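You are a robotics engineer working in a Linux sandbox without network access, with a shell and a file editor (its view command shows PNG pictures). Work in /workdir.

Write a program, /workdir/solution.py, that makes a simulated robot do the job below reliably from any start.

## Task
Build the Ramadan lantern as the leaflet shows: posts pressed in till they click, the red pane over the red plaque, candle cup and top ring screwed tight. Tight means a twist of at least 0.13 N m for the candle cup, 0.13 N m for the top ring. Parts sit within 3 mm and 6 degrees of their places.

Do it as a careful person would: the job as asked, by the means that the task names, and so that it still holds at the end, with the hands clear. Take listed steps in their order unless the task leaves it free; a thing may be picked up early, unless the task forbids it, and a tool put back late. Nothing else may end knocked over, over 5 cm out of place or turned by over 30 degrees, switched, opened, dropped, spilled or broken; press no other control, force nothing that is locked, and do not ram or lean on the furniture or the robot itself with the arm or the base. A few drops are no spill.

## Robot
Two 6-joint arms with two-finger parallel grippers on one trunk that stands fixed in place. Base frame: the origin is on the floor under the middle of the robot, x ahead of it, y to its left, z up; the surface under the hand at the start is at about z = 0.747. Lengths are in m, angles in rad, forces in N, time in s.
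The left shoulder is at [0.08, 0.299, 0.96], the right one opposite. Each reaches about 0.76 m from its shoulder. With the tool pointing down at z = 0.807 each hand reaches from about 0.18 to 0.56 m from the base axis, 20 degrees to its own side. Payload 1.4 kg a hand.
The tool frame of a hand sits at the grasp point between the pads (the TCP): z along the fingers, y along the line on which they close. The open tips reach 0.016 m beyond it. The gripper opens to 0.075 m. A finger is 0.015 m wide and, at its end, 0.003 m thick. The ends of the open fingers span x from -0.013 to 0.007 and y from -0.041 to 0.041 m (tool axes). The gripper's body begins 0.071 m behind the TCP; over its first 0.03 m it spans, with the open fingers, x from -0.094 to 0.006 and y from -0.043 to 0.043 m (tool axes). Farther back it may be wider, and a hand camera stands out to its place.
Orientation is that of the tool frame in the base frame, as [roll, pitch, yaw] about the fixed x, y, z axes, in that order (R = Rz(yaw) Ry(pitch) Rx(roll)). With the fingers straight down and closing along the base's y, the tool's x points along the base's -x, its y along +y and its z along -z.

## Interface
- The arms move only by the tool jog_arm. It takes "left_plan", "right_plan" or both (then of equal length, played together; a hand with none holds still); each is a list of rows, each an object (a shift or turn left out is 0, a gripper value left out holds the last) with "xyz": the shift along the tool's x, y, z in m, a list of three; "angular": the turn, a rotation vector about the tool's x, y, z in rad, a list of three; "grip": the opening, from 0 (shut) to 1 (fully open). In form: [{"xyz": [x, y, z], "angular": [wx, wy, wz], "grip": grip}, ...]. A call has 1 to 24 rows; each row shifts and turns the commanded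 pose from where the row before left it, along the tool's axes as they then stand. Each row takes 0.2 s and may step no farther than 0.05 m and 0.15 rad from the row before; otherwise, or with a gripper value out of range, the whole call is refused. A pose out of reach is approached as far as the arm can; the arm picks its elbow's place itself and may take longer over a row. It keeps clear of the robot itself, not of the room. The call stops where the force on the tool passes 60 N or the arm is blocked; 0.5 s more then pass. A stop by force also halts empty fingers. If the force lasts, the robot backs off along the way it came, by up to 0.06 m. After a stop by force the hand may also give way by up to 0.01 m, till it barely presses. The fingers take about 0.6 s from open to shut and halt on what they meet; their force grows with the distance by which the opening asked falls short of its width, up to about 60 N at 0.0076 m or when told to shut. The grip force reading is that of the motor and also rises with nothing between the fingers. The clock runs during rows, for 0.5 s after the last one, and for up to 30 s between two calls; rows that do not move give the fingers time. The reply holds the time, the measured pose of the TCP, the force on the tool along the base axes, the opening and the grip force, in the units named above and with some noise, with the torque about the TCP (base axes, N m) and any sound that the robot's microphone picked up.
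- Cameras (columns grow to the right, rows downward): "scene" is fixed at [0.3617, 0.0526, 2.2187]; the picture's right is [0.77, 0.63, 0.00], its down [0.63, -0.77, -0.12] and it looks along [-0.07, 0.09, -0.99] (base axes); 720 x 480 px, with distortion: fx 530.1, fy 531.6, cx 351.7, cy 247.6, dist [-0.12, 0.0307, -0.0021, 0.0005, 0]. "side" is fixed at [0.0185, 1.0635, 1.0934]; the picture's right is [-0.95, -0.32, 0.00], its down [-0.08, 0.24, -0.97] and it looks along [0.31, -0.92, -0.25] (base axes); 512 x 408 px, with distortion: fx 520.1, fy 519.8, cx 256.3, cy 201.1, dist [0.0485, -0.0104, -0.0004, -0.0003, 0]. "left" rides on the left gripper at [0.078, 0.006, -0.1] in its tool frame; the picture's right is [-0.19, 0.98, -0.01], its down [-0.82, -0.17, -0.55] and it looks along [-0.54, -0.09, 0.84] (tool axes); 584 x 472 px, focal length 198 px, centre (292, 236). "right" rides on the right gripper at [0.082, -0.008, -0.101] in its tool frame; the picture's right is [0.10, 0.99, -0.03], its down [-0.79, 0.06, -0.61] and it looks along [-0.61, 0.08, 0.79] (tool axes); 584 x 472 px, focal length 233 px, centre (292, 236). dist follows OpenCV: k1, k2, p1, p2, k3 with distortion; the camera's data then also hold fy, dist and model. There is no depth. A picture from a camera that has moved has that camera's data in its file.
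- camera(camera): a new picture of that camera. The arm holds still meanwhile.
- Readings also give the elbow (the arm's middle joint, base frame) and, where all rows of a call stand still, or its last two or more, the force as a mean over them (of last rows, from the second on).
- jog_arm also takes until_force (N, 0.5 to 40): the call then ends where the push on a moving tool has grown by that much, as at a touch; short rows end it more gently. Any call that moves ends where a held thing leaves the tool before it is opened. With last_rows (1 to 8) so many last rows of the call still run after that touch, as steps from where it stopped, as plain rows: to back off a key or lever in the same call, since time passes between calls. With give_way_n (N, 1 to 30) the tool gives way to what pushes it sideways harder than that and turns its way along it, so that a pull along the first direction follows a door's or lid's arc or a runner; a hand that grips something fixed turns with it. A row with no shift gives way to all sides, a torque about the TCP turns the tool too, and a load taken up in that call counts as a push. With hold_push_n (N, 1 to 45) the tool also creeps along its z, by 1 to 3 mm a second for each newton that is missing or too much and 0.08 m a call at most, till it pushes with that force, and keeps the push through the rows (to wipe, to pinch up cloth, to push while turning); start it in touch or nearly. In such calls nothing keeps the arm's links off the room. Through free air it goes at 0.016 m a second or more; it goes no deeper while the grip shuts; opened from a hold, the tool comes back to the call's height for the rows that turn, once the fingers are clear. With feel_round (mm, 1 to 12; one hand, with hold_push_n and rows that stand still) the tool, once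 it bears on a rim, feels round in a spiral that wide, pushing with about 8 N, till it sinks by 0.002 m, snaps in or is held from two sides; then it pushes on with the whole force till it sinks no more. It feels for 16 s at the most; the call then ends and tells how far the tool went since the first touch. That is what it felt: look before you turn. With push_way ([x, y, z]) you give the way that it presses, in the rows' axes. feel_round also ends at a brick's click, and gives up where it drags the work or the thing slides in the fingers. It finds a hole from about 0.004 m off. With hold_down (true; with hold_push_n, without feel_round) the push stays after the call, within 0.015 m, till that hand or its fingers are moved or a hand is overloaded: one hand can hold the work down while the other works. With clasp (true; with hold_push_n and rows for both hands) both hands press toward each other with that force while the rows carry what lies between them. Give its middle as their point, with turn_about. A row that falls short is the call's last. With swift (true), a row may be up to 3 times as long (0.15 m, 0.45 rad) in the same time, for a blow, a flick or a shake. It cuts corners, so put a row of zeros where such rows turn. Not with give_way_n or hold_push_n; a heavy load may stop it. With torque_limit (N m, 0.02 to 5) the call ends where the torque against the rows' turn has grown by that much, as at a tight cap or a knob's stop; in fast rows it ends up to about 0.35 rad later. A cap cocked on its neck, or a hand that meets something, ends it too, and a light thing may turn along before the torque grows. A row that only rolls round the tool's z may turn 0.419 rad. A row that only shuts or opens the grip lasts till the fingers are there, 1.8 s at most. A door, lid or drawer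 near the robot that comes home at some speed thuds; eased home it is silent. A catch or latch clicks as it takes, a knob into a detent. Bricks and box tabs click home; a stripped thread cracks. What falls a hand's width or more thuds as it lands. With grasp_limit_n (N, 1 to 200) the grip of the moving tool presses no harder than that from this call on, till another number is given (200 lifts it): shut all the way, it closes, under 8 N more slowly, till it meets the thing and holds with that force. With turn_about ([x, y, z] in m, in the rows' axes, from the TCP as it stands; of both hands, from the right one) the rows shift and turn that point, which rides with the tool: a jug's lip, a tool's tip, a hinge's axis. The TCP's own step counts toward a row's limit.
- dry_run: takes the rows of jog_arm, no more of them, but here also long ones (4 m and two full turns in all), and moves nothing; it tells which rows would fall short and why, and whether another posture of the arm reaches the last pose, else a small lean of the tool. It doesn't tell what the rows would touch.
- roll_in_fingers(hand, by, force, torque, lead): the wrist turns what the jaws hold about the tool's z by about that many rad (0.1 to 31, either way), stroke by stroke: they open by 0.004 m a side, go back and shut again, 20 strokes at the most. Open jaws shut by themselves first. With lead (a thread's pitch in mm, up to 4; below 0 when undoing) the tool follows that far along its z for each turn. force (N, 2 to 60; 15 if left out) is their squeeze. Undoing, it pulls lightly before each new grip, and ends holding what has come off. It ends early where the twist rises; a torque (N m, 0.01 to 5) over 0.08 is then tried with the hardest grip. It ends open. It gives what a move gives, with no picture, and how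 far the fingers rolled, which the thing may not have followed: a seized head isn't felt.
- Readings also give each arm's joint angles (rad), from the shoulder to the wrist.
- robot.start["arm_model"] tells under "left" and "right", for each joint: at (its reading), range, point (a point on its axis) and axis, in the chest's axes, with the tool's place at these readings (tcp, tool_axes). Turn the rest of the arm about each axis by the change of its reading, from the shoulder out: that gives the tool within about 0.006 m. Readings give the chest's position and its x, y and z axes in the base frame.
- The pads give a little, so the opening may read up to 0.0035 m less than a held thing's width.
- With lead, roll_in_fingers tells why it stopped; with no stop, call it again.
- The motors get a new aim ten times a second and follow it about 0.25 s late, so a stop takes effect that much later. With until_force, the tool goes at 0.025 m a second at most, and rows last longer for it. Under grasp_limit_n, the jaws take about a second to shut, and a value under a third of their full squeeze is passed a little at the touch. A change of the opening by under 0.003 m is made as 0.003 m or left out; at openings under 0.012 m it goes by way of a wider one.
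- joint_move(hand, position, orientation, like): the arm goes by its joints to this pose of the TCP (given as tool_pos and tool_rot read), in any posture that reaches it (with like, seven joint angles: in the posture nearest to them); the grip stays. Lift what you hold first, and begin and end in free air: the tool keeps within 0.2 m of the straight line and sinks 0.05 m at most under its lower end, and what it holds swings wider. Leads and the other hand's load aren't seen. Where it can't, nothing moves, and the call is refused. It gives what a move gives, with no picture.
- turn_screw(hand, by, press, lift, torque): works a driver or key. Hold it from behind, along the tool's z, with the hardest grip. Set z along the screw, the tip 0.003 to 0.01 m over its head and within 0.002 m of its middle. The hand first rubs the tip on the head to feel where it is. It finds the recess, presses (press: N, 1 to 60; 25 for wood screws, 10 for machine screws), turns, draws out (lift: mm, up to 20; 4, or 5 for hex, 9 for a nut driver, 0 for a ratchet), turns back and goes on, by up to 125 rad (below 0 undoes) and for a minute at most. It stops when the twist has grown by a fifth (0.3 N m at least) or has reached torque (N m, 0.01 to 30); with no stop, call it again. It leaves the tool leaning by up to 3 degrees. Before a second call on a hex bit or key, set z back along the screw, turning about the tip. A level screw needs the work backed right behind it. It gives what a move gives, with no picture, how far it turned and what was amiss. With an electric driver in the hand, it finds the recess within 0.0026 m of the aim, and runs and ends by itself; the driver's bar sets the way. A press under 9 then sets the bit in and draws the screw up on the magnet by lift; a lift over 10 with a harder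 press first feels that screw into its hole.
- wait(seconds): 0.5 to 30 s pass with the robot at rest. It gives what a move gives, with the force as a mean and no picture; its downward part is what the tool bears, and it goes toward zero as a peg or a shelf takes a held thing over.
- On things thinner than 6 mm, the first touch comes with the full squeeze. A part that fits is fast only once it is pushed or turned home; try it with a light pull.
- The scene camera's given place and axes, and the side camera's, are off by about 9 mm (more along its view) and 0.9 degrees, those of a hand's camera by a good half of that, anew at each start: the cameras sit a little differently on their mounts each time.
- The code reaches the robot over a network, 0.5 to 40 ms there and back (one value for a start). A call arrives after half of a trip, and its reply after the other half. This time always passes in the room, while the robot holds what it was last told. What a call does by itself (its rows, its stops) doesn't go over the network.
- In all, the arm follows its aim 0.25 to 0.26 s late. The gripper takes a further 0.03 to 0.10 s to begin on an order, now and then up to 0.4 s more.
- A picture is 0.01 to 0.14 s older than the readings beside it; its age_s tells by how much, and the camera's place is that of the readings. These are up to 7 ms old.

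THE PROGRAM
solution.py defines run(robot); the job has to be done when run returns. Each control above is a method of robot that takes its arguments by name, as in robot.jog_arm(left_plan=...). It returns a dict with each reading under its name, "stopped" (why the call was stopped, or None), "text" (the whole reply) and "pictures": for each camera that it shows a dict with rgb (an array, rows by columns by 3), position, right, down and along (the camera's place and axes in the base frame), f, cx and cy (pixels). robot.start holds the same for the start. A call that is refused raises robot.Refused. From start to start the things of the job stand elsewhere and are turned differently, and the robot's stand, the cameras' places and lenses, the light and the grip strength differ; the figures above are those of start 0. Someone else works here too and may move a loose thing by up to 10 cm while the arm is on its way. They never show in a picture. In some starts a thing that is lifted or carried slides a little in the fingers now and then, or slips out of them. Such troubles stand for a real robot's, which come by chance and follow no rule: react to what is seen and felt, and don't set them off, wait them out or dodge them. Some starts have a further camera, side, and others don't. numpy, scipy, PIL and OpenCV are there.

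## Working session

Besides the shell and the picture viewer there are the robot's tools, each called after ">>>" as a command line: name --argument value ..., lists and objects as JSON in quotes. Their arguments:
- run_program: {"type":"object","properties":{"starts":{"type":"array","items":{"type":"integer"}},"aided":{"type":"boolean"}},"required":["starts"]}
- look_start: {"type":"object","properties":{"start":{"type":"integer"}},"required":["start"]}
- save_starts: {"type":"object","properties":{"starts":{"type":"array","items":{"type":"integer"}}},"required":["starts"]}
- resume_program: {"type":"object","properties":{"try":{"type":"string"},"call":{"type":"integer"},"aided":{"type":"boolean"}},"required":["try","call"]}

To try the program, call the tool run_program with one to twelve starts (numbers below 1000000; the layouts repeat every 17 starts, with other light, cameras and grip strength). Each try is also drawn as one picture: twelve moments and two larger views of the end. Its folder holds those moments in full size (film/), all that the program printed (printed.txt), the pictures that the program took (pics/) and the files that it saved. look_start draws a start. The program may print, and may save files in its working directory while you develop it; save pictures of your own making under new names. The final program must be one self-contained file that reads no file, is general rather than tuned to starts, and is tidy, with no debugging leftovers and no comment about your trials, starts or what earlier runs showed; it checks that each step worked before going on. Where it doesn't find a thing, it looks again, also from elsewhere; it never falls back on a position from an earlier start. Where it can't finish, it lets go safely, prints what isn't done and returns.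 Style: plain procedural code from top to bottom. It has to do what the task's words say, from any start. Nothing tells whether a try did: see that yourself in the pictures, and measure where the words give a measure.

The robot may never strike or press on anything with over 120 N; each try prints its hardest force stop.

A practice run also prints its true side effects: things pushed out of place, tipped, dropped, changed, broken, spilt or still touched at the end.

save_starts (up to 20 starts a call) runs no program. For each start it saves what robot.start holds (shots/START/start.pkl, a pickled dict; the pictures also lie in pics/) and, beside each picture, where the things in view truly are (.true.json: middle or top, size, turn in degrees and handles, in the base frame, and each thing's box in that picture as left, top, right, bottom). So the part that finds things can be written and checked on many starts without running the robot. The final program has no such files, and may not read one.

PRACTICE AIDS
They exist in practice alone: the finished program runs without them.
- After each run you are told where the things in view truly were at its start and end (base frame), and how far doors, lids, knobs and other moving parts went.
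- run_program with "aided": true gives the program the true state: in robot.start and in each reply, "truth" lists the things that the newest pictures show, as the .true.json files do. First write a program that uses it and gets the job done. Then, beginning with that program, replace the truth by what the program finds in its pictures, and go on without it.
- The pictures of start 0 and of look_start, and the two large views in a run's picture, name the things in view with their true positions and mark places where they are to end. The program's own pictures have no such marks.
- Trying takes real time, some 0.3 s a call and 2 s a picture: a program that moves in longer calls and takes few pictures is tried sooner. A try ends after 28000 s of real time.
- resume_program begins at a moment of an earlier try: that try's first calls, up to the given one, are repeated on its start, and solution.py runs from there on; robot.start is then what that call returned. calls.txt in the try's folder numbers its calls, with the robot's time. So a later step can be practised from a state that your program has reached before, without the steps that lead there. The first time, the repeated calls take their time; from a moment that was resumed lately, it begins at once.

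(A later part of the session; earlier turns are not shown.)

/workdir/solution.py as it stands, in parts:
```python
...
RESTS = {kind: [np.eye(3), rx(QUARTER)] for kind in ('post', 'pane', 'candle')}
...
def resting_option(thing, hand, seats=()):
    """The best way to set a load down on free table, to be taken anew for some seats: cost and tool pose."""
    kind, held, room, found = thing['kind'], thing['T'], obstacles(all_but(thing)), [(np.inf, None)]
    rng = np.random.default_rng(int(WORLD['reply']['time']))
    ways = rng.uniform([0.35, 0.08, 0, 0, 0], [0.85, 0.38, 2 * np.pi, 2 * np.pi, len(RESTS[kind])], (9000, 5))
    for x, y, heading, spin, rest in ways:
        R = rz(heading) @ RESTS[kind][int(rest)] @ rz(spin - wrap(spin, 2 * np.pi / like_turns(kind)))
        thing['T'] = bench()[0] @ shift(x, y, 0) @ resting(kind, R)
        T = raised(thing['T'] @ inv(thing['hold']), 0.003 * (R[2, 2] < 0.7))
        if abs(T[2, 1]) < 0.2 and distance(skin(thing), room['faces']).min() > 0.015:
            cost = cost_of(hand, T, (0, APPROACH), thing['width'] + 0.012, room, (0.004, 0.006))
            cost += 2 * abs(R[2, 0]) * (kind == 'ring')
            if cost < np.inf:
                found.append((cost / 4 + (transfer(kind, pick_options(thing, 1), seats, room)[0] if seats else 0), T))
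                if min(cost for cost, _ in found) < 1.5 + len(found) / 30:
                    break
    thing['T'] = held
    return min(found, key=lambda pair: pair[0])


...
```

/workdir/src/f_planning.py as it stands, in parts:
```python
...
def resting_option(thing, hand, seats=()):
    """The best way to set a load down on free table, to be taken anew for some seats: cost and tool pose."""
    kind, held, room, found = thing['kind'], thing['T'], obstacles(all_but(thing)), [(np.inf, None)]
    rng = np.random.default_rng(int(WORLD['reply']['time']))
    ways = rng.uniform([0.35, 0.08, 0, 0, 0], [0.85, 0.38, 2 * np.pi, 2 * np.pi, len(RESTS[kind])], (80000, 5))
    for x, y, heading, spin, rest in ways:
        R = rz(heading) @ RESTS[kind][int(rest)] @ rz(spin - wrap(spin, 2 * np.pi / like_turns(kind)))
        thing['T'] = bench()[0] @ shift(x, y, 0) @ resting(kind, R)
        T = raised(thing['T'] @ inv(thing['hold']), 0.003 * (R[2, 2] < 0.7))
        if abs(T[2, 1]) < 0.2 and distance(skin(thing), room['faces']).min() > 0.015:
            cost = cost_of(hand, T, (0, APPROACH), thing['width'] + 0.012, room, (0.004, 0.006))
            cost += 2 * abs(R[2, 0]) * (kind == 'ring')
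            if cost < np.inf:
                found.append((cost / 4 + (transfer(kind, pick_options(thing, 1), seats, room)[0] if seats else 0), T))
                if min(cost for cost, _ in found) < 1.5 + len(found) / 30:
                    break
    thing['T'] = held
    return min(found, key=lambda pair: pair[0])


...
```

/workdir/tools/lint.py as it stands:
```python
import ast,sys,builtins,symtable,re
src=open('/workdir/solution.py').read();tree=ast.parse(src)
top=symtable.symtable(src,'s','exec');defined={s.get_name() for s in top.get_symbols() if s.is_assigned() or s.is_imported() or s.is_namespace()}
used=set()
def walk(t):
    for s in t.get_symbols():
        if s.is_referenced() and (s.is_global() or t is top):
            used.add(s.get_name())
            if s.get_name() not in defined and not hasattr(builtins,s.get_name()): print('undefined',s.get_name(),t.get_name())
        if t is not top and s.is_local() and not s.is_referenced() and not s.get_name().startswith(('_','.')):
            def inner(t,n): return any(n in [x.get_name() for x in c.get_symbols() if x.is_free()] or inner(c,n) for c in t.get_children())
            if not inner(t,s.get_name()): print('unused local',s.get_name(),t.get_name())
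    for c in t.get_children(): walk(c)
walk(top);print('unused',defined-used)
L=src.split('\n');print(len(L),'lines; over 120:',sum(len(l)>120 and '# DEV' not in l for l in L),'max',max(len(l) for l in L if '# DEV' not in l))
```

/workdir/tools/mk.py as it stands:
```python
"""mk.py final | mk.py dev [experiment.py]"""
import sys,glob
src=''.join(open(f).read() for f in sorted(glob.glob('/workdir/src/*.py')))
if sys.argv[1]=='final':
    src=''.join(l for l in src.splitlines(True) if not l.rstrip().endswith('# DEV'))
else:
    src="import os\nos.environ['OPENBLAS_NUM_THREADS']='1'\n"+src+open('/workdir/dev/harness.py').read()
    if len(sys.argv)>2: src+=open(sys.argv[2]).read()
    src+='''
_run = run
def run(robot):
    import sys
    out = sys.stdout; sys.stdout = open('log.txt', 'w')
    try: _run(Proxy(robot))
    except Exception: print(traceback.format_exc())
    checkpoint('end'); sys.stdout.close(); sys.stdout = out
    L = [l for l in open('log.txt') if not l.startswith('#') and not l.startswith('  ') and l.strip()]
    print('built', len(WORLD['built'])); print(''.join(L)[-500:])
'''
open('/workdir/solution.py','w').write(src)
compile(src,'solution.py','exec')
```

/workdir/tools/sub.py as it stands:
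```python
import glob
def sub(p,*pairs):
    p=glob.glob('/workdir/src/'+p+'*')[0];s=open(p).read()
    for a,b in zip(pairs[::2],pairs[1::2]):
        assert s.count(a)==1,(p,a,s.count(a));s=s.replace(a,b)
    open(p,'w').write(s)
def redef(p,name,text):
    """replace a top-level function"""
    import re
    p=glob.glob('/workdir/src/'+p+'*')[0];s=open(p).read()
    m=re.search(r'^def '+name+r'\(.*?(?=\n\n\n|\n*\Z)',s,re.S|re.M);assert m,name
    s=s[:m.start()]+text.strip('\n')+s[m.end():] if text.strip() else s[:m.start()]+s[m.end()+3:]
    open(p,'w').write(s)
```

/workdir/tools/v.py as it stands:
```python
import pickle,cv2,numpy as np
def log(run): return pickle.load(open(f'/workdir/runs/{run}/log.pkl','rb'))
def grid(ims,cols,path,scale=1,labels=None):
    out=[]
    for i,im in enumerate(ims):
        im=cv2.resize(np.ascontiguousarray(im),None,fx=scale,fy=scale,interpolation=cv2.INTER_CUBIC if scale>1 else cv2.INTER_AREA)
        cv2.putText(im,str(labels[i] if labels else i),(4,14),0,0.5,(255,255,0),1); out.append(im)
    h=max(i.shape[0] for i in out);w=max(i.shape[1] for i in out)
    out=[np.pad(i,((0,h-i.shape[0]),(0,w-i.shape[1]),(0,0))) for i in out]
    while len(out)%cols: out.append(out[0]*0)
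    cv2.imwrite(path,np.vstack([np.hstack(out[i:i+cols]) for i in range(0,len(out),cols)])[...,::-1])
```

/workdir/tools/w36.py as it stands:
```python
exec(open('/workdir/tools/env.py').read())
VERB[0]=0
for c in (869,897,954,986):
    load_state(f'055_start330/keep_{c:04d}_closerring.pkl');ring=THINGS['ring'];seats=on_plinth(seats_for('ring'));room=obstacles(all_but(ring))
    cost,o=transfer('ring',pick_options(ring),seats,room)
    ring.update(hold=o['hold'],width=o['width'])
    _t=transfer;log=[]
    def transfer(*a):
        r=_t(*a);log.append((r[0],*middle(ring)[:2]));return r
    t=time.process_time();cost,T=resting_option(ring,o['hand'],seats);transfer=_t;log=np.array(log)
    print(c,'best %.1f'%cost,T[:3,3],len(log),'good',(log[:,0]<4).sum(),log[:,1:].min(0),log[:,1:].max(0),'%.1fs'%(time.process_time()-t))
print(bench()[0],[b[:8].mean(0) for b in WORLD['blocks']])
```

```bash
cd /workdir && python3 - <<'EOF'
import sys
sys.path.insert(0,'/workdir/tools')
from sub import *
sub('f_','len(RESTS[kind])], (9000, 5))','len(RESTS[kind])], (80000, 5))')
EOF
python3 tools/w36.py | head -4; python3 tools/mk.py final && python3 tools/lint.py | grep -v "unused local"; grep -n -i -E "DEV|note\(|keep\(|checkpoint|tell\(|brief\(|pickle|open\(|truth" solution.py; diff view/final_053.py solution.py | grep '^>' | cut -c3-; md5sum solution.py; cp solution.py view/final_057.py; cp -r src view/src_057
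```

```text
869 best 2.2 [0.52 0.14 0.77] 22 good 8 [0.34 0.07] [0.58 0.2 ] 3.5s
897 best 2.8 [0.51 0.13 0.77] 39 good 8 [ 0.34 -0.1 ] [0.59 0.19] 4.6s
954 best 2.7 [0.44 0.18 0.76] 35 good 4 [ 0.29 -0.1 ] [0.57 0.19] 3.5s
986 best 2.4 [ 0.39 -0.08  0.76] 28 good 3 [ 0.29 -0.1 ] [0.57 0.19] 3.3s
unused {'run'}
2331 lines; over 120: 0 max 120
from scipy.ndimage import maximum_filter, maximum_filter1d
def visible_marks(view, things, reach, blockers):
    """The marks on some things' edges that a view should show, each with its place and its direction."""
    return marks[~hidden(marks[:, :3], eye, blockers)]


def edges_near(view, things, reach, blockers):
    """Looks across each visible mark for an edge: the marks' places, their offsets in pixels, the edges'
    strength, and how the offsets change with the marks' places and with a shift of the picture.
    Very near marks are measured in coarser pixels."""
    eye, marks = view['T'][:3, 3], visible_marks(view, things, reach, blockers)
def doubled_slopes(picture):
    """A picture's gradients as complex numbers, squared so that both sides of an edge count alike."""
    return sum(np.moveaxis((cv2.Sobel(picture, -1, 1, 0) + 1j * cv2.Sobel(picture, -1, 0, 1)) ** 2, 2, 0))


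            twice, weight = -doubled_slopes(flat).conj(), cv2.erode(weight, np.ones((5, 5), np.uint8))
    """Fits the boards' tops and the tub anew where they come close to a point. The tub may have been moved."""
    steps = np.arange(-6, 7) * 0.012
    moved = [pose(rz(turn), point + [x, y, 0]) for x, y, turn in product(steps, steps, (0, -0.15, 0.15))]
            starts = [shift(*point + aside) for aside in PART_ASIDE[:7 + 12 * tub]] + moved * tub
            score = fit_from(starts, [found], views, (4, 4, 1 + 3 * tub, 0.3, 0.3, 1.5), (5, 4, 3, 2),
                             bonus=lambda: np.interp(norm(found['T'][:3, 3] - point), [0.015, 0.03], [0, -0.07]))
    ways = rng.uniform([0.35, 0.08, 0, 0, 0], [0.85, 0.38, 2 * np.pi, 2 * np.pi, len(RESTS[kind])], (80000, 5))
def open_up(hand):
    """Opens the jaws fully, if there is room for that."""
    if reading(hand, 'width') < 0.07 and clearance(hand, posture(hand), OPEN, room_for(hand)) > 0.005:
        set_jaws(hand, OPEN)


    open_up(hand)
            open_up(hand)
def lantern_places(views):
    """The poses on the table, round its last one, in which the lantern's edges run best along those in some views."""
    built, before, grid = WORLD['built'], on_table(THINGS['plinth']['T']), np.arange(-33, 34) * 0.004
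    asides, turns = np.array(list(product(grid, grid, [0]))), np.arange(-6, 6) * np.pi / 24
    scores = np.zeros((len(turns), len(asides)))
    for view in views:
        twice = doubled_slopes(np.sqrt(view['rgb'] + np.float32(4)))
        edges = cv2.GaussianBlur(np.dstack([twice.real, twice.imag]) / (np.abs(twice)[..., None] + 8), (0, 0), 1.5)
        for score, turn in zip(scores, turns):
            move_to(built, before @ pose(rz(turn)))
            marks = visible_marks(view, built, 0, WORLD['furniture'][:len(TRUNK)])
            marks = marks[::len(marks) // 250 + 1]
            along = unit(project(view, marks[:, :3] + 1e-4 * marks[:, 3:]) - project(view, marks[:, :3])) @ [1, -1j]
            if len(marks):
                met = sample(edges, project(view, marks[:, :3] + asides[:, None]), cv2.INTER_LINEAR) @ [1, 1j]
                score -= (met * along ** 2).real.mean(1)
    peaks = scores * (scores == maximum_filter(scores.reshape(-1, len(grid), len(grid)), 5).reshape(scores.shape))
    return [shift(*asides[k]) @ before @ pose(rz(turns[n])) for n, k in best_cells(peaks, 4)]


    """Finds the lantern anew, from over it, when it has been moved. Once the red pane is in, its sides are alike."""
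    top = max(skin(thing)[:, 2].max() for thing in built if thing['kind'] != 'ring')
    starts = [T @ pose(rz(k * QUARTER)) for T in [on_table(before), *lantern_places(views)] for k in range(4)]
    faced = any(thing['name'] == 'red' for thing in built) or turn_to_plaque(views)
    built[0]['gone'] = score < SEEN or not (faced or built[0]['T'][:3, 0] @ before[:3, 0] > 0.9)
    """Fits the lantern to each view in turn, and moves the earlier views along with it. Returns those that fit.
    A shift or a turn has to fit clearly better than none: a close view may show only the round dome."""

    def bonus():
        return (np.interp(norm(middle(built[-1]) - top), [0.003, 0.013], [0, -0.15])
                + np.interp(norm((plinth['T'] - before)[:3, 0]), [0.03, 0.12], [0, -0.05]))

        scores.append(fit_from(starts, built, [view], (4, 4, 2, 0.4, 0.4, 3), enough=0.74, bonus=bonus))
a6303309fd5afffa9239febb989725f3  solution.py
```

>>> run_program --starts '[332,333,334,335,336,337,338,339,340,341,342,343]'

```text
start 332: the program ran to its end; ended at 1647 s after 1159 calls; force stops 0; side effects: none; picture: runs/057_start332/film.png
truly, at the start (base frame, m): lantern plinth middle [0.412, 0.341, 0.771], turned 133.0 degrees; lantern candle middle [0.676, 0.191, 0.799], turned -165.0 degrees; red glass pane middle [0.541, 0.019, 0.822], turned -71.0 degrees; blue glass pane middle [0.669, 0.079, 0.822], turned -81.0 degrees; yellow glass pane middle [0.612, 0.059, 0.822], turned 104.0 degrees; green glass pane middle [0.587, 0.059, 0.822], turned 113.0 degrees; lantern roof middle [0.553, 0.176, 0.812], turned -166.0 degrees; candle cup middle [0.232, 0.756, 0.784], turned 116.0 degrees; corner post middle [0.046, 0.61, 0.83], turned -48.0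 degrees; corner post middle [0.094, 0.558, 0.83], turned 132.0 degrees; corner post middle [0.08, 0.644, 0.829], turned -52.0 degrees; corner post middle [0.145, 0.605, 0.83], turned 132.0 degrees; top ring middle [0.183, 0.582, 0.776], turned -158.0 degrees; post board middle [0.195, 0.61, 0.768], turned -48.0 degrees; small yellow t-shirt middle [0.006, 0.832, 0.793], its own corners (two of the hem, then the upper outer ends) [[0.1, 0.845, 0.762], [-0.017, 0.713, 0.765], [-0.041, 0.784, 0.761], [0.02, 0.848, 0.761]], the middle of its top edge [-0.053, 0.801, 0.762], 18% lying open; washing tub middle [0.019, 0.83, 0.801], turned 42.0 degrees
truly, at the end (base frame, m): lantern plinth middle [0.369, 0.406, 0.771], turned 73.0 degrees; lantern candle middle [0.369, 0.407, 0.823], turned -114.0 degrees; red glass pane middle [0.409, 0.394, 0.831], turned 73.0 degrees; blue glass pane middle [0.381, 0.446, 0.831], turned -17.0 degrees; yellow glass pane middle [0.329, 0.419, 0.831], turned -107.0 degrees; green glass pane middle [0.356, 0.366, 0.831], turned 163.0 degrees; lantern roof middle [0.369, 0.406, 0.922], turned -108.0 degrees; candle cup middle [0.368, 0.406, 0.793], turned 63.0 degrees; corner post middle [0.421, 0.434, 0.827], turned -108.0 degrees; corner post middle [0.396, 0.354, 0.827], turned 72.0 degrees; corner post middle [0.341, 0.459, 0.827], turned 162.0 degrees; corner post middle [0.316, 0.379, 0.827], turned -17.0 degrees; top ring middle [0.369, 0.406, 0.98], turned 58.0 degrees; post board middle [0.195, 0.61, 0.768], turned -48.0 degrees; lantern leaflet middle [0.584, 0.562, 0.889], turned -49.0 degrees
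The lantern is built.

start 333: the program ran to its end; ended at 1494 s after 1041 calls; force stops 0; side effects: none; picture: runs/057_start333/film.png
truly, at the start (base frame, m): lantern plinth middle [0.406, 0.001, 0.772], turned -164.0 degrees; lantern candle middle [0.414, -0.229, 0.801], turned -62.0 degrees; red glass pane middle [0.468, -0.346, 0.824], turned 95.0 degrees; blue glass pane middle [0.385, -0.339, 0.824], turned 89.0 degrees; yellow glass pane middle [0.329, -0.364, 0.824], turned -75.0 degrees; green glass pane middle [0.302, -0.354, 0.824], turned -87.0 degrees; lantern roof middle [0.303, -0.195, 0.814], turned 20.0 degrees; candle cup middle [0.494, 0.236, 0.785], turned 14.0 degrees; corner post middle [0.28, 0.468, 0.832], turned -90.0 degrees; corner post middle [0.261, 0.411, 0.831], turned 163.0 degrees; corner post middle [0.352, 0.468, 0.832], turned -90.0 degrees; corner post middle [0.376, 0.395, 0.831], turned 100.0 degrees; top ring middle [0.482, 0.369, 0.777], turned -158.0 degrees; pane board middle [0.401, -0.289, 0.773], turned -85.0 degrees; small yellow t-shirt middle [0.392, 0.643, 0.793], its own corners (two of the hem, then the upper outer ends) [[0.472, 0.592, 0.762], [0.297, 0.567, 0.765], [0.324, 0.637, 0.761], [0.413, 0.646, 0.761]], the middle of its top edge [0.326, 0.658, 0.762], 18% lying open; post board middle [0.393, 0.364, 0.769], turned -90.0 degrees
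truly, at the end (base frame, m): lantern plinth middle [0.285, 0.035, 0.772], turned 85.0 degrees; lantern candle middle [0.285, 0.034, 0.826], turned -38.0 degrees; red glass pane middle [0.328, 0.032, 0.834], turned -95.0 degrees; blue glass pane middle [0.289, 0.078, 0.834], turned -5.0 degrees; yellow glass pane middle [0.241, 0.039, 0.834], turned 85.0 degrees; green glass pane middle [0.281, -0.008, 0.834], turned -5.0 degrees; lantern roof middle [0.285, 0.035, 0.928], turned 85.0 degrees; candle cup middle [0.284, 0.035, 0.795], turned 25.0 degrees; corner post middle [0.237, -0.004, 0.829], turned 85.0 degrees; corner post middle [0.331, 0.074, 0.829], turned 85.0 degrees; corner post middle [0.245, 0.082, 0.829], turned 175.0 degrees; corner post middle [0.324, -0.012, 0.829], turned 175.0 degrees; top ring middle [0.285, 0.035, 0.987], turned 103.0 degrees; small yellow t-shirt middle [0.392, 0.643, 0.793], its own corners (two of the hem, then the upper outer ends) [[0.472, 0.592, 0.762], [0.297, 0.567, 0.765], [0.324, 0.637, 0.761], [0.413, 0.646, 0.761]], the middle of its top edge [0.326, 0.658, 0.762], 18% lying open; washing tub middle [0.4, 0.633, 0.798], turned 2.0 degrees; pane board middle [0.401, -0.289, 0.773], turned -85.0 degrees
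Trouble: the ring has slipped out.
Trouble: the ring has slipped out.
The lantern is built.

start 334: the program ran to its end; ended at 1661 s after 1135 calls; force stops 0; side effects: none; picture: runs/057_start334/film.png
truly, at the start (base frame, m): lantern plinth middle [0.39, -0.066, 0.771], turned -1.0 degrees; lantern candle middle [0.429, -0.339, 0.8], turned -29.0 degrees; red glass pane middle [0.386, -0.414, 0.824], turned -77.0 degrees; blue glass pane middle [0.268, -0.394, 0.824], turned 89.0 degrees; yellow glass pane middle [0.35, -0.405, 0.824], turned 90.0 degrees; green glass pane middle [0.231, -0.405, 0.824], turned -90.0 degrees; lantern roof middle [0.292, -0.248, 0.813], turned -49.0 degrees; candle cup middle [0.441, 0.239, 0.784], turned 136.0 degrees; corner post middle [0.321, 0.396, 0.831], turned -94.0 degrees; corner post middle [0.315, 0.324, 0.831], turned -94.0 degrees; corner post middle [0.393, 0.391, 0.831], turned -94.0 degrees; corner post middle [0.365, 0.312, 0.83], turned 83.0 degrees; top ring middle [0.523, 0.362, 0.776], turned 72.0 degrees; post board middle [0.426, 0.285, 0.768], turned -94.0 degrees; pane board middle [0.349, -0.344, 0.772], turned -90.0 degrees; lantern leaflet middle [0.633, -0.12, 0.888], turned -96.0 degrees
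truly, at the end (base frame, m): lantern plinth middle [0.282, 0.044, 0.771], turned 1.0 degrees; red glass pane middle [0.282, 0.002, 0.833], turned 1.0 degrees; blue glass pane middle [0.326, 0.046, 0.833], turned -89.0 degrees; yellow glass pane middle [0.281, 0.088, 0.833], turned -178.0 degrees; green glass pane middle [0.239, 0.044, 0.833], turned 91.0 degrees; lantern roof middle [0.282, 0.045, 0.927], turned -90.0 degrees; candle cup middle [0.282, 0.045, 0.794], turned -179.0 degrees; corner post middle [0.326, 0.003, 0.828], turned -179.0 degrees; corner post middle [0.239, 0.001, 0.828], turned -179.0 degrees; corner post middle [0.237, 0.088, 0.828], turned -179.0 degrees; corner post middle [0.324, 0.09, 0.828], turned 91.0 degrees; top ring middle [0.282, 0.045, 0.987], turned 122.0 degrees; small yellow t-shirt middle [0.455, 0.562, 0.792], its own corners (two of the hem, then the upper outer ends) [[0.528, 0.503, 0.761], [0.351, 0.499, 0.765], [0.387, 0.564, 0.76], [0.476, 0.563, 0.76]], the middle of its top edge [0.392, 0.586, 0.761], 18% lying open; pane board middle [0.349, -0.344, 0.772], turned -90.0 degrees; washing tub middle [0.461, 0.552, 0.797], turned -5.0 degrees; post board middle [0.426, 0.285, 0.768], turned -94.0 degrees
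Trouble: the post 3 has slid in the jaws.
The lantern is built.

start 335: the program ran to its end; ended at 1378 s after 989 calls; force stops 0; side effects: none; picture: runs/057_start335/film.png
truly, at the start (base frame, m): lantern plinth middle [0.53, -0.009, 0.773], turned -39.0 degrees; lantern candle middle [0.655, -0.314, 0.789], turned -15.0 degrees; red glass pane middle [0.41, -0.327, 0.822], turned 70.0 degrees; blue glass pane middle [0.539, -0.37, 0.822], turned 75.0 degrees; yellow glass pane middle [0.358, -0.337, 0.822], turned 75.0 degrees; green glass pane middle [0.461, -0.363, 0.822], turned 68.0 degrees; lantern roof middle [0.436, -0.158, 0.81], turned 79.0 degrees; candle cup middle [0.453, 0.26, 0.786], turned 133.0 degrees; corner post middle [0.347, 0.397, 0.829], turned 103.0 degrees; corner post middle [0.398, 0.303, 0.829], turned 96.0 degrees; corner post middle [0.438, 0.407, 0.83], turned -80.0 degrees; corner post middle [0.464, 0.318, 0.829], turned 84.0 degrees; top ring middle [0.564, 0.346, 0.778], turned -175.0 degrees; small yellow t-shirt middle [0.48, 0.593, 0.796], its own corners (two of the hem, then the upper outer ends) [[0.561, 0.544, 0.765], [0.387, 0.515, 0.768], [0.413, 0.585, 0.764], [0.501, 0.597, 0.764]], the middle of its top edge [0.414, 0.606, 0.765], 18% lying open; washing tub middle [0.488, 0.583, 0.804], turned 3.0 degrees; post board middle [0.492, 0.319, 0.771], turned -80.0 degrees
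truly, at the end (base frame, m): lantern plinth middle [0.372, 0.072, 0.773], turned -84.0 degrees; lantern candle middle [0.372, 0.072, 0.824], turned 61.0 degrees; red glass pane middle [0.333, 0.069, 0.831], turned 96.0 degrees; blue glass pane middle [0.377, 0.032, 0.831], turned 6.0 degrees; yellow glass pane middle [0.413, 0.076, 0.831], turned 96.0 degrees; green glass pane middle [0.369, 0.112, 0.831], turned 6.0 degrees; lantern roof middle [0.373, 0.072, 0.918], turned -175.0 degrees; candle cup middle [0.373, 0.072, 0.795], turned -31.0 degrees; corner post middle [0.336, 0.028, 0.827], turned 6.0 degrees; corner post middle [0.409, 0.116, 0.827], turned 96.0 degrees; corner post middle [0.417, 0.036, 0.827], turned -174.0 degrees; corner post middle [0.329, 0.108, 0.827], turned 5.0 degrees; top ring middle [0.373, 0.072, 0.974], turned 24.0 degrees; small yellow t-shirt middle [0.48, 0.593, 0.796], its own corners (two of the hem, then the upper outer ends) [[0.561, 0.544, 0.765], [0.387, 0.515, 0.768], [0.413, 0.585, 0.764], [0.501, 0.597, 0.764]], the middle of its top edge [0.414, 0.606, 0.765], 18% lying open; washing tub middle [0.488, 0.583, 0.804], turned 3.0 degrees; pane board middle [0.498, -0.299, 0.774], turned -105.0 degrees
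The lantern is built.

start 336: the program ran to its end; ended at 1373 s after 980 calls; force stops 0; side effects: none; picture: runs/057_start336/film.png
truly, at the start (base frame, m): lantern plinth middle [0.474, 0.08, 0.757], turned -75.0 degrees; lantern candle middle [0.555, -0.25, 0.784], turned 11.0 degrees; red glass pane middle [0.331, -0.392, 0.807], turned -76.0 degrees; yellow glass pane middle [0.473, -0.339, 0.807], turned 104.0 degrees; blue glass pane middle [0.535, -0.337, 0.807], turned 112.0 degrees; green glass pane middle [0.386, -0.38, 0.807], turned -78.0 degrees; lantern roof middle [0.385, -0.17, 0.795], turned 38.0 degrees; candle cup middle [0.532, 0.45, 0.77], turned -177.0 degrees; corner post middle [0.317, 0.446, 0.814], turned -89.0 degrees; corner post middle [0.344, 0.375, 0.813], turned 105.0 degrees; corner post middle [0.385, 0.447, 0.814], turned -89.0 degrees; corner post middle [0.406, 0.366, 0.813], turned 79.0 degrees; top ring middle [0.452, 0.34, 0.762], turned 104.0 degrees; post board middle [0.425, 0.35, 0.754], turned -89.0 degrees; pane board middle [0.451, -0.303, 0.758], turned -82.0 degrees; lantern leaflet middle [0.714, 0.028, 0.875], turned -88.0 degrees
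truly, at the end (base frame, m): lantern plinth middle [0.33, 0.055, 0.757], turned -92.0 degrees; lantern candle middle [0.331, 0.056, 0.808], turned -110.0 degrees; red glass pane middle [0.29, 0.058, 0.815], turned 88.0 degrees; yellow glass pane middle [0.33, 0.014, 0.815], turned 177.0 degrees; blue glass pane middle [0.371, 0.053, 0.815], turned -92.0 degrees; green glass pane middle [0.333, 0.096, 0.815], turned -2.0 degrees; lantern roof middle [0.331, 0.056, 0.904], turned -3.0 degrees; candle cup middle [0.331, 0.055, 0.779], turned 171.0 degrees; corner post middle [0.37, 0.013, 0.811], turned 178.0 degrees; corner post middle [0.374, 0.094, 0.811], turned 178.0 degrees; corner post middle [0.292, 0.098, 0.811], turned -92.0 degrees; corner post middle [0.288, 0.016, 0.811], turned -3.0 degrees; top ring middle [0.331, 0.056, 0.96], turned 23.0 degrees; small yellow t-shirt middle [0.42, 0.633, 0.779], its own corners (two of the hem, then the upper outer ends) [[0.502, 0.586, 0.748], [0.329, 0.553, 0.752], [0.353, 0.623, 0.747], [0.441, 0.637, 0.747]], the middle of its top edge [0.354, 0.645, 0.748], 18% lying open; washing tub middle [0.428, 0.623, 0.785], turned 4.0 degrees; pane board middle [0.451, -0.303, 0.758], turned -82.0 degrees
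The lantern is built.

start 337: the program ran to its end; ended at 1471 s after 1070 calls; force stops 0; side effects: none; picture: runs/057_start337/film.png
truly, at the start (base frame, m): lantern plinth middle [0.44, 0.028, 0.756], turned 122.0 degrees; lantern candle middle [0.519, -0.173, 0.771], turned -142.0 degrees; red glass pane middle [0.406, -0.356, 0.804], turned 94.0 degrees; yellow glass pane middle [0.357, -0.333, 0.804], turned 69.0 degrees; green glass pane middle [0.321, -0.349, 0.804], turned 86.0 degrees; blue glass pane middle [0.462, -0.36, 0.804], turned 87.0 degrees; lantern roof middle [0.313, -0.201, 0.791], turned 12.0 degrees; candle cup middle [0.423, 0.25, 0.768], turned 33.0 degrees; corner post middle [0.332, 0.422, 0.811], turned -92.0 degrees; corner post middle [0.33, 0.356, 0.811], turned -92.0 degrees; corner post middle [0.398, 0.42, 0.811], turned -92.0 degrees; corner post middle [0.396, 0.354, 0.811], turned -92.0 degrees; top ring middle [0.519, 0.447, 0.755], turned 16.0 degrees; post board middle [0.433, 0.325, 0.753], turned -92.0 degrees; pane board middle [0.431, -0.3, 0.757], turned -94.0 degrees; lantern leaflet middle [0.688, 0.084, 0.874], turned -87.0 degrees
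truly, at the end (base frame, m): lantern plinth middle [0.305, 0.031, 0.756], turned 104.0 degrees; lantern candle middle [0.304, 0.031, 0.805], turned 179.0 degrees; red glass pane middle [0.343, 0.041, 0.812], turned -76.0 degrees; yellow glass pane middle [0.296, 0.069, 0.812], turned 14.0 degrees; green glass pane middle [0.266, 0.022, 0.812], turned -76.0 degrees; blue glass pane middle [0.314, -0.007, 0.812], turned 13.0 degrees; lantern roof middle [0.305, 0.031, 0.898], turned 103.0 degrees; candle cup middle [0.304, 0.031, 0.777], turned 40.0 degrees; corner post middle [0.352, 0.002, 0.808], turned 103.0 degrees; corner post middle [0.275, -0.016, 0.808], turned -167.0 degrees; corner post middle [0.334, 0.079, 0.808], turned 103.0 degrees; corner post middle [0.257, 0.06, 0.808], turned -168.0 degrees; top ring middle [0.305, 0.031, 0.952], turned 154.0 degrees; small yellow t-shirt middle [0.436, 0.603, 0.779], its own corners (two of the hem, then the upper outer ends) [[0.515, 0.551, 0.747], [0.339, 0.529, 0.751], [0.368, 0.598, 0.747], [0.457, 0.606, 0.747]], the middle of its top edge [0.371, 0.62, 0.747], 18% lying open; washing tub middle [0.443, 0.593, 0.785], turned 1.0 degrees; pane board middle [0.431, -0.3, 0.757], turned -94.0 degrees
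The lantern is built.

start 338: the program ran to its end; ended at 1425 s after 973 calls; force stops 0; side effects: none; picture: runs/057_start338/film.png
truly, at the start (base frame, m): lantern plinth middle [0.426, 0.122, 0.76], turned -88.0 degrees; lantern candle middle [0.499, -0.416, 0.788], turned -29.0 degrees; red glass pane middle [0.273, -0.348, 0.811], turned -94.0 degrees; green glass pane middle [0.466, -0.349, 0.811], turned 76.0 degrees; blue glass pane middle [0.311, -0.35, 0.811], turned -102.0 degrees; yellow glass pane middle [0.37, -0.35, 0.811], turned 78.0 degrees; lantern roof middle [0.344, -0.22, 0.801], turned 131.0 degrees; candle cup middle [0.415, 0.283, 0.773], turned -146.0 degrees; corner post middle [0.336, 0.428, 0.818], turned 92.0 degrees; corner post middle [0.32, 0.379, 0.819], turned -94.0 degrees; corner post middle [0.388, 0.422, 0.818], turned 81.0 degrees; corner post middle [0.39, 0.374, 0.819], turned -94.0 degrees; top ring middle [0.309, 0.32, 0.764], turned -124.0 degrees; pane board middle [0.392, -0.296, 0.761], turned -94.0 degrees; post board middle [0.429, 0.342, 0.757], turned -94.0 degrees; lantern leaflet middle [0.675, 0.051, 0.877], turned -94.0 degrees
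truly, at the end (base frame, m): lantern plinth middle [0.287, 0.04, 0.76], turned -93.0 degrees; lantern candle middle [0.288, 0.04, 0.812], turned 2.0 degrees; red glass pane middle [0.246, 0.043, 0.82], turned 87.0 degrees; green glass pane middle [0.285, -0.003, 0.82], turned -3.0 degrees; blue glass pane middle [0.33, 0.038, 0.82], turned 87.0 degrees; yellow glass pane middle [0.29, 0.082, 0.82], turned 177.0 degrees; lantern roof middle [0.289, 0.041, 0.912], turned 176.0 degrees; candle cup middle [0.288, 0.04, 0.782], turned -63.0 degrees; corner post middle [0.328, -0.005, 0.816], turned 85.0 degrees; corner post middle [0.333, 0.08, 0.816], turned 176.0 degrees; corner post middle [0.243, 0.001, 0.816], turned -94.0 degrees; corner post middle [0.248, 0.085, 0.816], turned -4.0 degrees; top ring middle [0.289, 0.041, 0.97], turned 116.0 degrees; small yellow t-shirt middle [0.446, 0.615, 0.781], its own corners (two of the hem, then the upper outer ends) [[0.522, 0.559, 0.75], [0.345, 0.547, 0.753], [0.378, 0.614, 0.749], [0.467, 0.617, 0.749]], the middle of its top edge [0.381, 0.636, 0.75], 18% lying open; pane board middle [0.392, -0.296, 0.761], turned -94.0 degrees; washing tub middle [0.453, 0.605, 0.784], turned -3.0 degrees
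Trouble: the ring isn't in the jaws.
The lantern is built.

start 339: the program ran to its end; ended at 1443 s after 1032 calls; force stops 0; side effects: none; picture: runs/057_start339/film.png
truly, at the start (base frame, m): lantern plinth middle [0.489, 0.125, 0.76], turned 99.0 degrees; lantern candle middle [0.516, -0.243, 0.789], turned -150.0 degrees; red glass pane middle [0.323, -0.303, 0.813], turned 83.0 degrees; yellow glass pane middle [0.382, -0.31, 0.813], turned -97.0 degrees; green glass pane middle [0.442, -0.318, 0.813], turned -97.0 degrees; blue glass pane middle [0.264, -0.294, 0.813], turned 83.0 degrees; lantern roof middle [0.353, -0.134, 0.802], turned 51.0 degrees; candle cup middle [0.382, 0.298, 0.774], turned 151.0 degrees; corner post middle [0.35, 0.49, 0.821], turned -96.0 degrees; corner post middle [0.343, 0.418, 0.821], turned -96.0 degrees; corner post middle [0.422, 0.483, 0.821], turned -96.0 degrees; corner post middle [0.415, 0.411, 0.821], turned 84.0 degrees; top ring middle [0.517, 0.38, 0.765], turned 23.0 degrees; pane board middle [0.388, -0.249, 0.761], turned -97.0 degrees; post board middle [0.453, 0.376, 0.757], turned -96.0 degrees
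truly, at the end (base frame, m): lantern plinth middle [0.304, 0.06, 0.76], turned 14.0 degrees; lantern candle middle [0.304, 0.061, 0.814], turned -52.0 degrees; red glass pane middle [0.315, 0.018, 0.822], turned 14.0 degrees; yellow glass pane middle [0.346, 0.071, 0.822], turned 104.0 degrees; green glass pane middle [0.294, 0.103, 0.822], turned -166.0 degrees; blue glass pane middle [0.262, 0.05, 0.822], turned 104.0 degrees; lantern roof middle [0.304, 0.061, 0.916], turned 14.0 degrees; candle cup middle [0.304, 0.06, 0.783], turned -60.0 degrees; corner post middle [0.357, 0.029, 0.818], turned 105.0 degrees; corner post middle [0.273, 0.008, 0.818], turned 104.0 degrees; corner post middle [0.336, 0.113, 0.818], turned -166.0 degrees; corner post middle [0.252, 0.092, 0.818], turned -76.0 degrees; top ring middle [0.304, 0.061, 0.976], turned -128.0 degrees; small yellow t-shirt middle [0.476, 0.653, 0.781], its own corners (two of the hem, then the upper outer ends) [[0.552, 0.595, 0.75], [0.375, 0.587, 0.754], [0.409, 0.653, 0.749], [0.498, 0.655, 0.749]], the middle of its top edge [0.413, 0.675, 0.75], 18% lying open; washing tub middle [0.483, 0.643, 0.784], turned -4.0 degrees; pane board middle [0.388, -0.249, 0.761], turned -97.0 degrees
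Trouble: the post 2 doesn't go in.
The lantern is built.

start 340: the program ran to its end; ended at 1378 s after 988 calls; force stops 0; side effects: none; picture: runs/057_start340/film.png
truly, at the start (base frame, m): lantern plinth middle [0.357, 0.129, 0.761], turned 100.0 degrees; lantern candle middle [0.394, -0.147, 0.788], turned -9.0 degrees; red glass pane middle [0.232, -0.193, 0.809], turned -107.0 degrees; blue glass pane middle [0.422, -0.215, 0.809], turned 86.0 degrees; yellow glass pane middle [0.331, -0.239, 0.809], turned 83.0 degrees; green glass pane middle [0.309, -0.222, 0.809], turned -100.0 degrees; lantern roof middle [0.287, -0.075, 0.8], turned 28.0 degrees; candle cup middle [0.265, 0.347, 0.773], turned -63.0 degrees; corner post middle [0.239, 0.555, 0.816], turned -89.0 degrees; corner post middle [0.242, 0.469, 0.815], turned -99.0 degrees; corner post middle [0.292, 0.574, 0.815], turned 98.0 degrees; corner post middle [0.328, 0.484, 0.815], turned 78.0 degrees; top ring middle [0.4, 0.588, 0.76], turned 19.0 degrees; post board middle [0.345, 0.463, 0.758], turned -89.0 degrees; pane board middle [0.355, -0.173, 0.762], turned -97.0 degrees; lantern leaflet middle [0.604, 0.169, 0.88], turned -89.0 degrees
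truly, at the end (base frame, m): lantern plinth middle [0.345, 0.103, 0.761], turned 88.0 degrees; red glass pane middle [0.385, 0.102, 0.818], turned -92.0 degrees; blue glass pane middle [0.346, 0.142, 0.818], turned 178.0 degrees; yellow glass pane middle [0.305, 0.104, 0.818], turned 88.0 degrees; green glass pane middle [0.343, 0.064, 0.818], turned 178.0 degrees; lantern roof middle [0.345, 0.104, 0.904], turned -2.0 degrees; candle cup middle [0.345, 0.103, 0.782], turned 85.0 degrees; corner post middle [0.385, 0.142, 0.814], turned 179.0 degrees; corner post middle [0.304, 0.065, 0.814], turned -1.0 degrees; corner post middle [0.306, 0.144, 0.814], turned -1.0 degrees; top ring middle [0.345, 0.104, 0.958], turned -65.0 degrees; post board middle [0.344, 0.463, 0.758], turned -89.0 degrees; small yellow t-shirt middle [0.327, 0.738, 0.784], its own corners (two of the hem, then the upper outer ends) [[0.408, 0.69, 0.753], [0.234, 0.661, 0.756], [0.26, 0.731, 0.752], [0.348, 0.742, 0.752]], the middle of its top edge [0.261, 0.752, 0.753], 18% lying open; washing tub middle [0.335, 0.729, 0.789], turned 3.0 degrees
The lantern is built.

start 341: the program ran to its end; ended at 1505 s after 1085 calls; force stops 0; side effects: none; picture: runs/057_start341/film.png
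truly, at the start (base frame, m): lantern plinth middle [0.449, 0.159, 0.767], turned 58.0 degrees; lantern candle middle [0.562, -0.277, 0.796], turned -27.0 degrees; red glass pane middle [0.439, -0.235, 0.82], turned -90.0 degrees; blue glass pane middle [0.474, -0.23, 0.82], turned 101.0 degrees; green glass pane middle [0.379, -0.235, 0.82], turned 90.0 degrees; yellow glass pane middle [0.319, -0.234, 0.82], turned -90.0 degrees; lantern roof middle [0.405, -0.094, 0.81], turned 7.0 degrees; candle cup middle [0.543, 0.33, 0.781], turned -4.0 degrees; corner post middle [0.322, 0.536, 0.827], turned 175.0 degrees; corner post middle [0.323, 0.486, 0.828], turned -92.0 degrees; corner post middle [0.394, 0.529, 0.827], turned 99.0 degrees; corner post middle [0.372, 0.476, 0.827], turned 76.0 degrees; top ring middle [0.468, 0.441, 0.772], turned 129.0 degrees; post board middle [0.435, 0.451, 0.764], turned -92.0 degrees; pane board middle [0.437, -0.173, 0.769], turned -90.0 degrees; small yellow t-shirt middle [0.451, 0.726, 0.789], its own corners (two of the hem, then the upper outer ends) [[0.53, 0.673, 0.758], [0.354, 0.654, 0.761], [0.384, 0.723, 0.757], [0.473, 0.729, 0.757]], the middle of its top edge [0.387, 0.744, 0.758], 18% lying open
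truly, at the end (base frame, m): lantern plinth middle [0.321, 0.08, 0.767], turned 1.0 degrees; lantern candle middle [0.321, 0.082, 0.821], turned -2.0 degrees; red glass pane middle [0.322, 0.037, 0.829], turned -179.0 degrees; blue glass pane middle [0.365, 0.082, 0.829], turned 91.0 degrees; green glass pane middle [0.321, 0.124, 0.829], turned 1.0 degrees; yellow glass pane middle [0.278, 0.08, 0.829], turned -89.0 degrees; lantern roof middle [0.321, 0.081, 0.923], turned 90.0 degrees; candle cup middle [0.321, 0.081, 0.79], turned -98.0 degrees; corner post middle [0.365, 0.038, 0.825], turned 1.0 degrees; corner post middle [0.278, 0.037, 0.825], turned -179.0 degrees; corner post middle [0.277, 0.124, 0.825], turned -89.0 degrees; corner post middle [0.364, 0.125, 0.825], turned 1.0 degrees; top ring middle [0.321, 0.081, 0.983], turned 104.0 degrees; post board middle [0.435, 0.451, 0.764], turned -92.0 degrees; small yellow t-shirt middle [0.451, 0.726, 0.789], its own corners (two of the hem, then the upper outer ends) [[0.53, 0.673, 0.758], [0.354, 0.654, 0.761], [0.384, 0.723, 0.757], [0.473, 0.729, 0.757]], the middle of its top edge [0.387, 0.744, 0.758], 18% lying open; washing tub middle [0.459, 0.717, 0.796], turned 0.0 degrees
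Trouble: the roof has slipped out.
Trouble: the roof doesn't seem to sit right.
The lantern is built.

start 342: the program ran to its end; ended at 1503 s after 1066 calls; force stops 0; side effects: none; picture: runs/057_start342/film.png
truly, at the start (base frame, m): lantern plinth middle [0.471, 0.038, 0.762], turned 42.0 degrees; lantern candle middle [0.556, -0.297, 0.791], turned 171.0 degrees; red glass pane middle [0.482, -0.377, 0.814], turned 90.0 degrees; yellow glass pane middle [0.369, -0.406, 0.814], turned -63.0 degrees; green glass pane middle [0.423, -0.371, 0.814], turned -93.0 degrees; blue glass pane middle [0.338, -0.401, 0.814], turned 107.0 degrees; lantern roof middle [0.348, -0.222, 0.804], turned 58.0 degrees; candle cup middle [0.596, 0.351, 0.775], turned -44.0 degrees; corner post middle [0.365, 0.396, 0.822], turned -95.0 degrees; corner post middle [0.352, 0.3, 0.821], turned -84.0 degrees; corner post middle [0.416, 0.401, 0.821], turned -177.0 degrees; corner post middle [0.417, 0.342, 0.821], turned 91.0 degrees; top ring middle [0.507, 0.298, 0.767], turned -34.0 degrees; pane board middle [0.426, -0.326, 0.763], turned -76.0 degrees; post board middle [0.469, 0.286, 0.759], turned -95.0 degrees
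truly, at the end (base frame, m): lantern plinth middle [0.341, -0.033, 0.762], turned 13.0 degrees; lantern candle middle [0.341, -0.033, 0.815], turned 103.0 degrees; red glass pane middle [0.351, -0.074, 0.823], turned -167.0 degrees; yellow glass pane middle [0.382, -0.022, 0.823], turned 103.0 degrees; green glass pane middle [0.332, 0.009, 0.823], turned 13.0 degrees; blue glass pane middle [0.3, -0.041, 0.823], turned -77.0 degrees; lantern roof middle [0.342, -0.032, 0.916], turned 103.0 degrees; candle cup middle [0.341, -0.032, 0.785], turned -15.0 degrees; corner post middle [0.393, -0.064, 0.819], turned -167.0 degrees; corner post middle [0.309, -0.083, 0.819], turned 104.0 degrees; corner post middle [0.373, 0.019, 0.819], turned 104.0 degrees; corner post middle [0.29, 0.0, 0.819], turned 104.0 degrees; top ring middle [0.342, -0.032, 0.975], turned 142.0 degrees; pane board middle [0.426, -0.326, 0.763], turned -76.0 degrees; small yellow t-shirt middle [0.498, 0.558, 0.784], its own corners (two of the hem, then the upper outer ends) [[0.574, 0.502, 0.752], [0.398, 0.49, 0.756], [0.43, 0.557, 0.752], [0.519, 0.56, 0.752]], the middle of its top edge [0.434, 0.578, 0.753], 18% lying open; washing tub middle [0.505, 0.548, 0.789], turned -2.0 degrees
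Trouble: stopped in row 4 (right hand): the held thing left the tool; the commanded pose is now the measured one.
The lantern is built.

start 343: the program ran to its end; ended at 1503 s after 1064 calls; force stops 0; side effects: none; picture: runs/057_start343/film.png
truly, at the start (base frame, m): lantern plinth middle [0.423, 0.258, 0.756], turned -133.0 degrees; lantern candle middle [0.595, 0.085, 0.784], turned 58.0 degrees; red glass pane middle [0.656, 0.048, 0.807], turned -63.0 degrees; yellow glass pane middle [0.528, -0.069, 0.807], turned -50.0 degrees; green glass pane middle [0.626, -0.007, 0.807], turned -41.0 degrees; blue glass pane middle [0.592, -0.032, 0.807], turned -49.0 degrees; lantern roof middle [0.422, 0.075, 0.793], turned -45.0 degrees; candle cup middle [0.288, 0.479, 0.769], turned 174.0 degrees; corner post middle [0.058, 0.547, 0.814], turned -55.0 degrees; corner post middle [0.098, 0.49, 0.814], turned 125.0 degrees; corner post middle [0.115, 0.587, 0.814], turned -55.0 degrees; corner post middle [0.155, 0.53, 0.814], turned 125.0 degrees; top ring middle [0.214, 0.575, 0.76], turned 82.0 degrees; lantern leaflet middle [0.589, 0.456, 0.873], turned -50.0 degrees; post board middle [0.205, 0.528, 0.753], turned -55.0 degrees
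truly, at the end (base frame, m): lantern plinth middle [0.42, 0.343, 0.756], turned 146.0 degrees; lantern candle middle [0.419, 0.342, 0.808], turned 101.0 degrees; red glass pane middle [0.443, 0.378, 0.816], turned -34.0 degrees; yellow glass pane middle [0.385, 0.366, 0.816], turned 56.0 degrees; green glass pane middle [0.395, 0.307, 0.816], turned -34.0 degrees; blue glass pane middle [0.455, 0.32, 0.816], turned 56.0 degrees; lantern roof middle [0.42, 0.343, 0.907], turned -34.0 degrees; candle cup middle [0.419, 0.343, 0.778], turned 133.0 degrees; corner post middle [0.408, 0.401, 0.811], turned -124.0 degrees; corner post middle [0.431, 0.284, 0.811], turned -34.0 degrees; corner post middle [0.361, 0.331, 0.811], turned -123.0 degrees; corner post middle [0.478, 0.354, 0.811], turned 57.0 degrees; top ring middle [0.42, 0.343, 0.965], turned 98.0 degrees; post board middle [0.205, 0.528, 0.753], turned -55.0 degrees; lantern leaflet middle [0.589, 0.456, 0.873], turned -50.0 degrees; small yellow t-shirt middle [0.021, 0.746, 0.777], its own corners (two of the hem, then the upper outer ends) [[0.115, 0.756, 0.746], [-0.007, 0.628, 0.75], [-0.028, 0.699, 0.746], [0.035, 0.762, 0.746]], the middle of its top edge [-0.04, 0.717, 0.746], 18% lying open
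The lantern is built.
```

```bash
cd /workdir && md5sum solution.py runs/057_start332/solution.py && python3 - <<'EOF'
import numpy as np,sys,glob,os,cv2
sys.path.insert(0,'tools')
from v import grid
# start: plinth x,y,z,turn | red x,y | roof x,y,z | ring z | cup z
D={332:(.369,.406,.771,73,.409,.394,.369,.406,.922,.980,.793),333:(.285,.035,.772,85,.328,.032,.285,.035,.928,.987,.795),
334:(.282,.044,.771,1,.282,.002,.282,.045,.927,.987,.794),335:(.372,.072,.773,-84,.333,.069,.373,.072,.918,.974,.795),
336:(.33,.055,.757,-92,.29,.058,.331,.056,.904,.96,.779),337:(.305,.031,.756,104,.343,.041,.305,.031,.898,.952,.777),
338:(.287,.04,.76,-93,.246,.043,.289,.041,.912,.97,.782),339:(.304,.06,.76,14,.315,.018,.304,.061,.916,.976,.783),
340:(.345,.103,.761,88,.385,.102,.345,.104,.904,.958,.782),341:(.321,.08,.767,1,.322,.037,.321,.081,.923,.983,.79),
342:(.341,-.033,.762,13,.351,-.074,.342,-.032,.916,.975,.785),343:(.42,.343,.756,146,.443,.378,.42,.343,.907,.965,.778)}
for s,(x,y,z,t,rx,ry,ox,oy,oz,gz,cz) in D.items():
    k=(oz-z)/.1514;t=np.radians(t)
    print(s,'scale %.2f red off %.1f roof off %.1f ring dz %.1f cup dz %.1f'%(k,1e3*np.hypot(x+.042*k*np.sin(t)-rx,y-.042*k*np.cos(t)-ry),1e3*np.hypot(ox-x,oy-y),1e3*(gz-z-.2093*k),1e3*(cz-z-.0223*k)))
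ims=[];lab=[]
for s in (334,340):
    F=sorted((f for f in glob.glob(f'runs/057_start{s}/pics/*.png') if '/000_' not in f),key=lambda f:int(os.path.basename(f).split('_')[0]))
    for f in F[-72:-24:4]: ims.append(cv2.imread(f)[::-1,::-1,::-1]);lab.append(f'{s} '+os.path.basename(f)[:-4])
grid(ims,6,'view/w37.png',0.45,lab)
EOF
```

```text
a6303309fd5afffa9239febb989725f3  solution.py
a6303309fd5afffa9239febb989725f3  runs/057_start332/solution.py
332 scale 1.00 red off 0.3 roof off 0.0 ring dz 0.3 cup dz -0.2
333 scale 1.03 red off 0.8 roof off 0.0 ring dz -0.7 cup dz 0.0
334 scale 1.03 red off 1.5 roof off 1.0 ring dz 0.3 cup dz 0.0
335 scale 0.96 red off 1.6 roof off 1.0 ring dz 0.5 cup dz 0.6
336 scale 0.97 red off 1.7 roof off 1.4 ring dz -0.2 cup dz 0.3
337 scale 0.94 red off 0.5 roof off 0.0 ring dz -0.3 cup dz 0.1
338 scale 1.00 red off 1.4 roof off 2.2 ring dz -0.1 cup dz -0.4
339 scale 1.03 red off 0.5 roof off 1.0 ring dz 0.3 cup dz 0.0
340 scale 0.94 red off 0.5 roof off 1.0 ring dz -0.7 cup dz -0.1
341 scale 1.03 red off 0.4 roof off 1.0 ring dz 0.3 cup dz 0.0
342 scale 1.02 red off 0.7 roof off 1.4 ring dz 0.1 cup dz 0.3
343 scale 1.00 red off 0.5 roof off 0.0 ring dz 0.3 cup dz -0.2
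```

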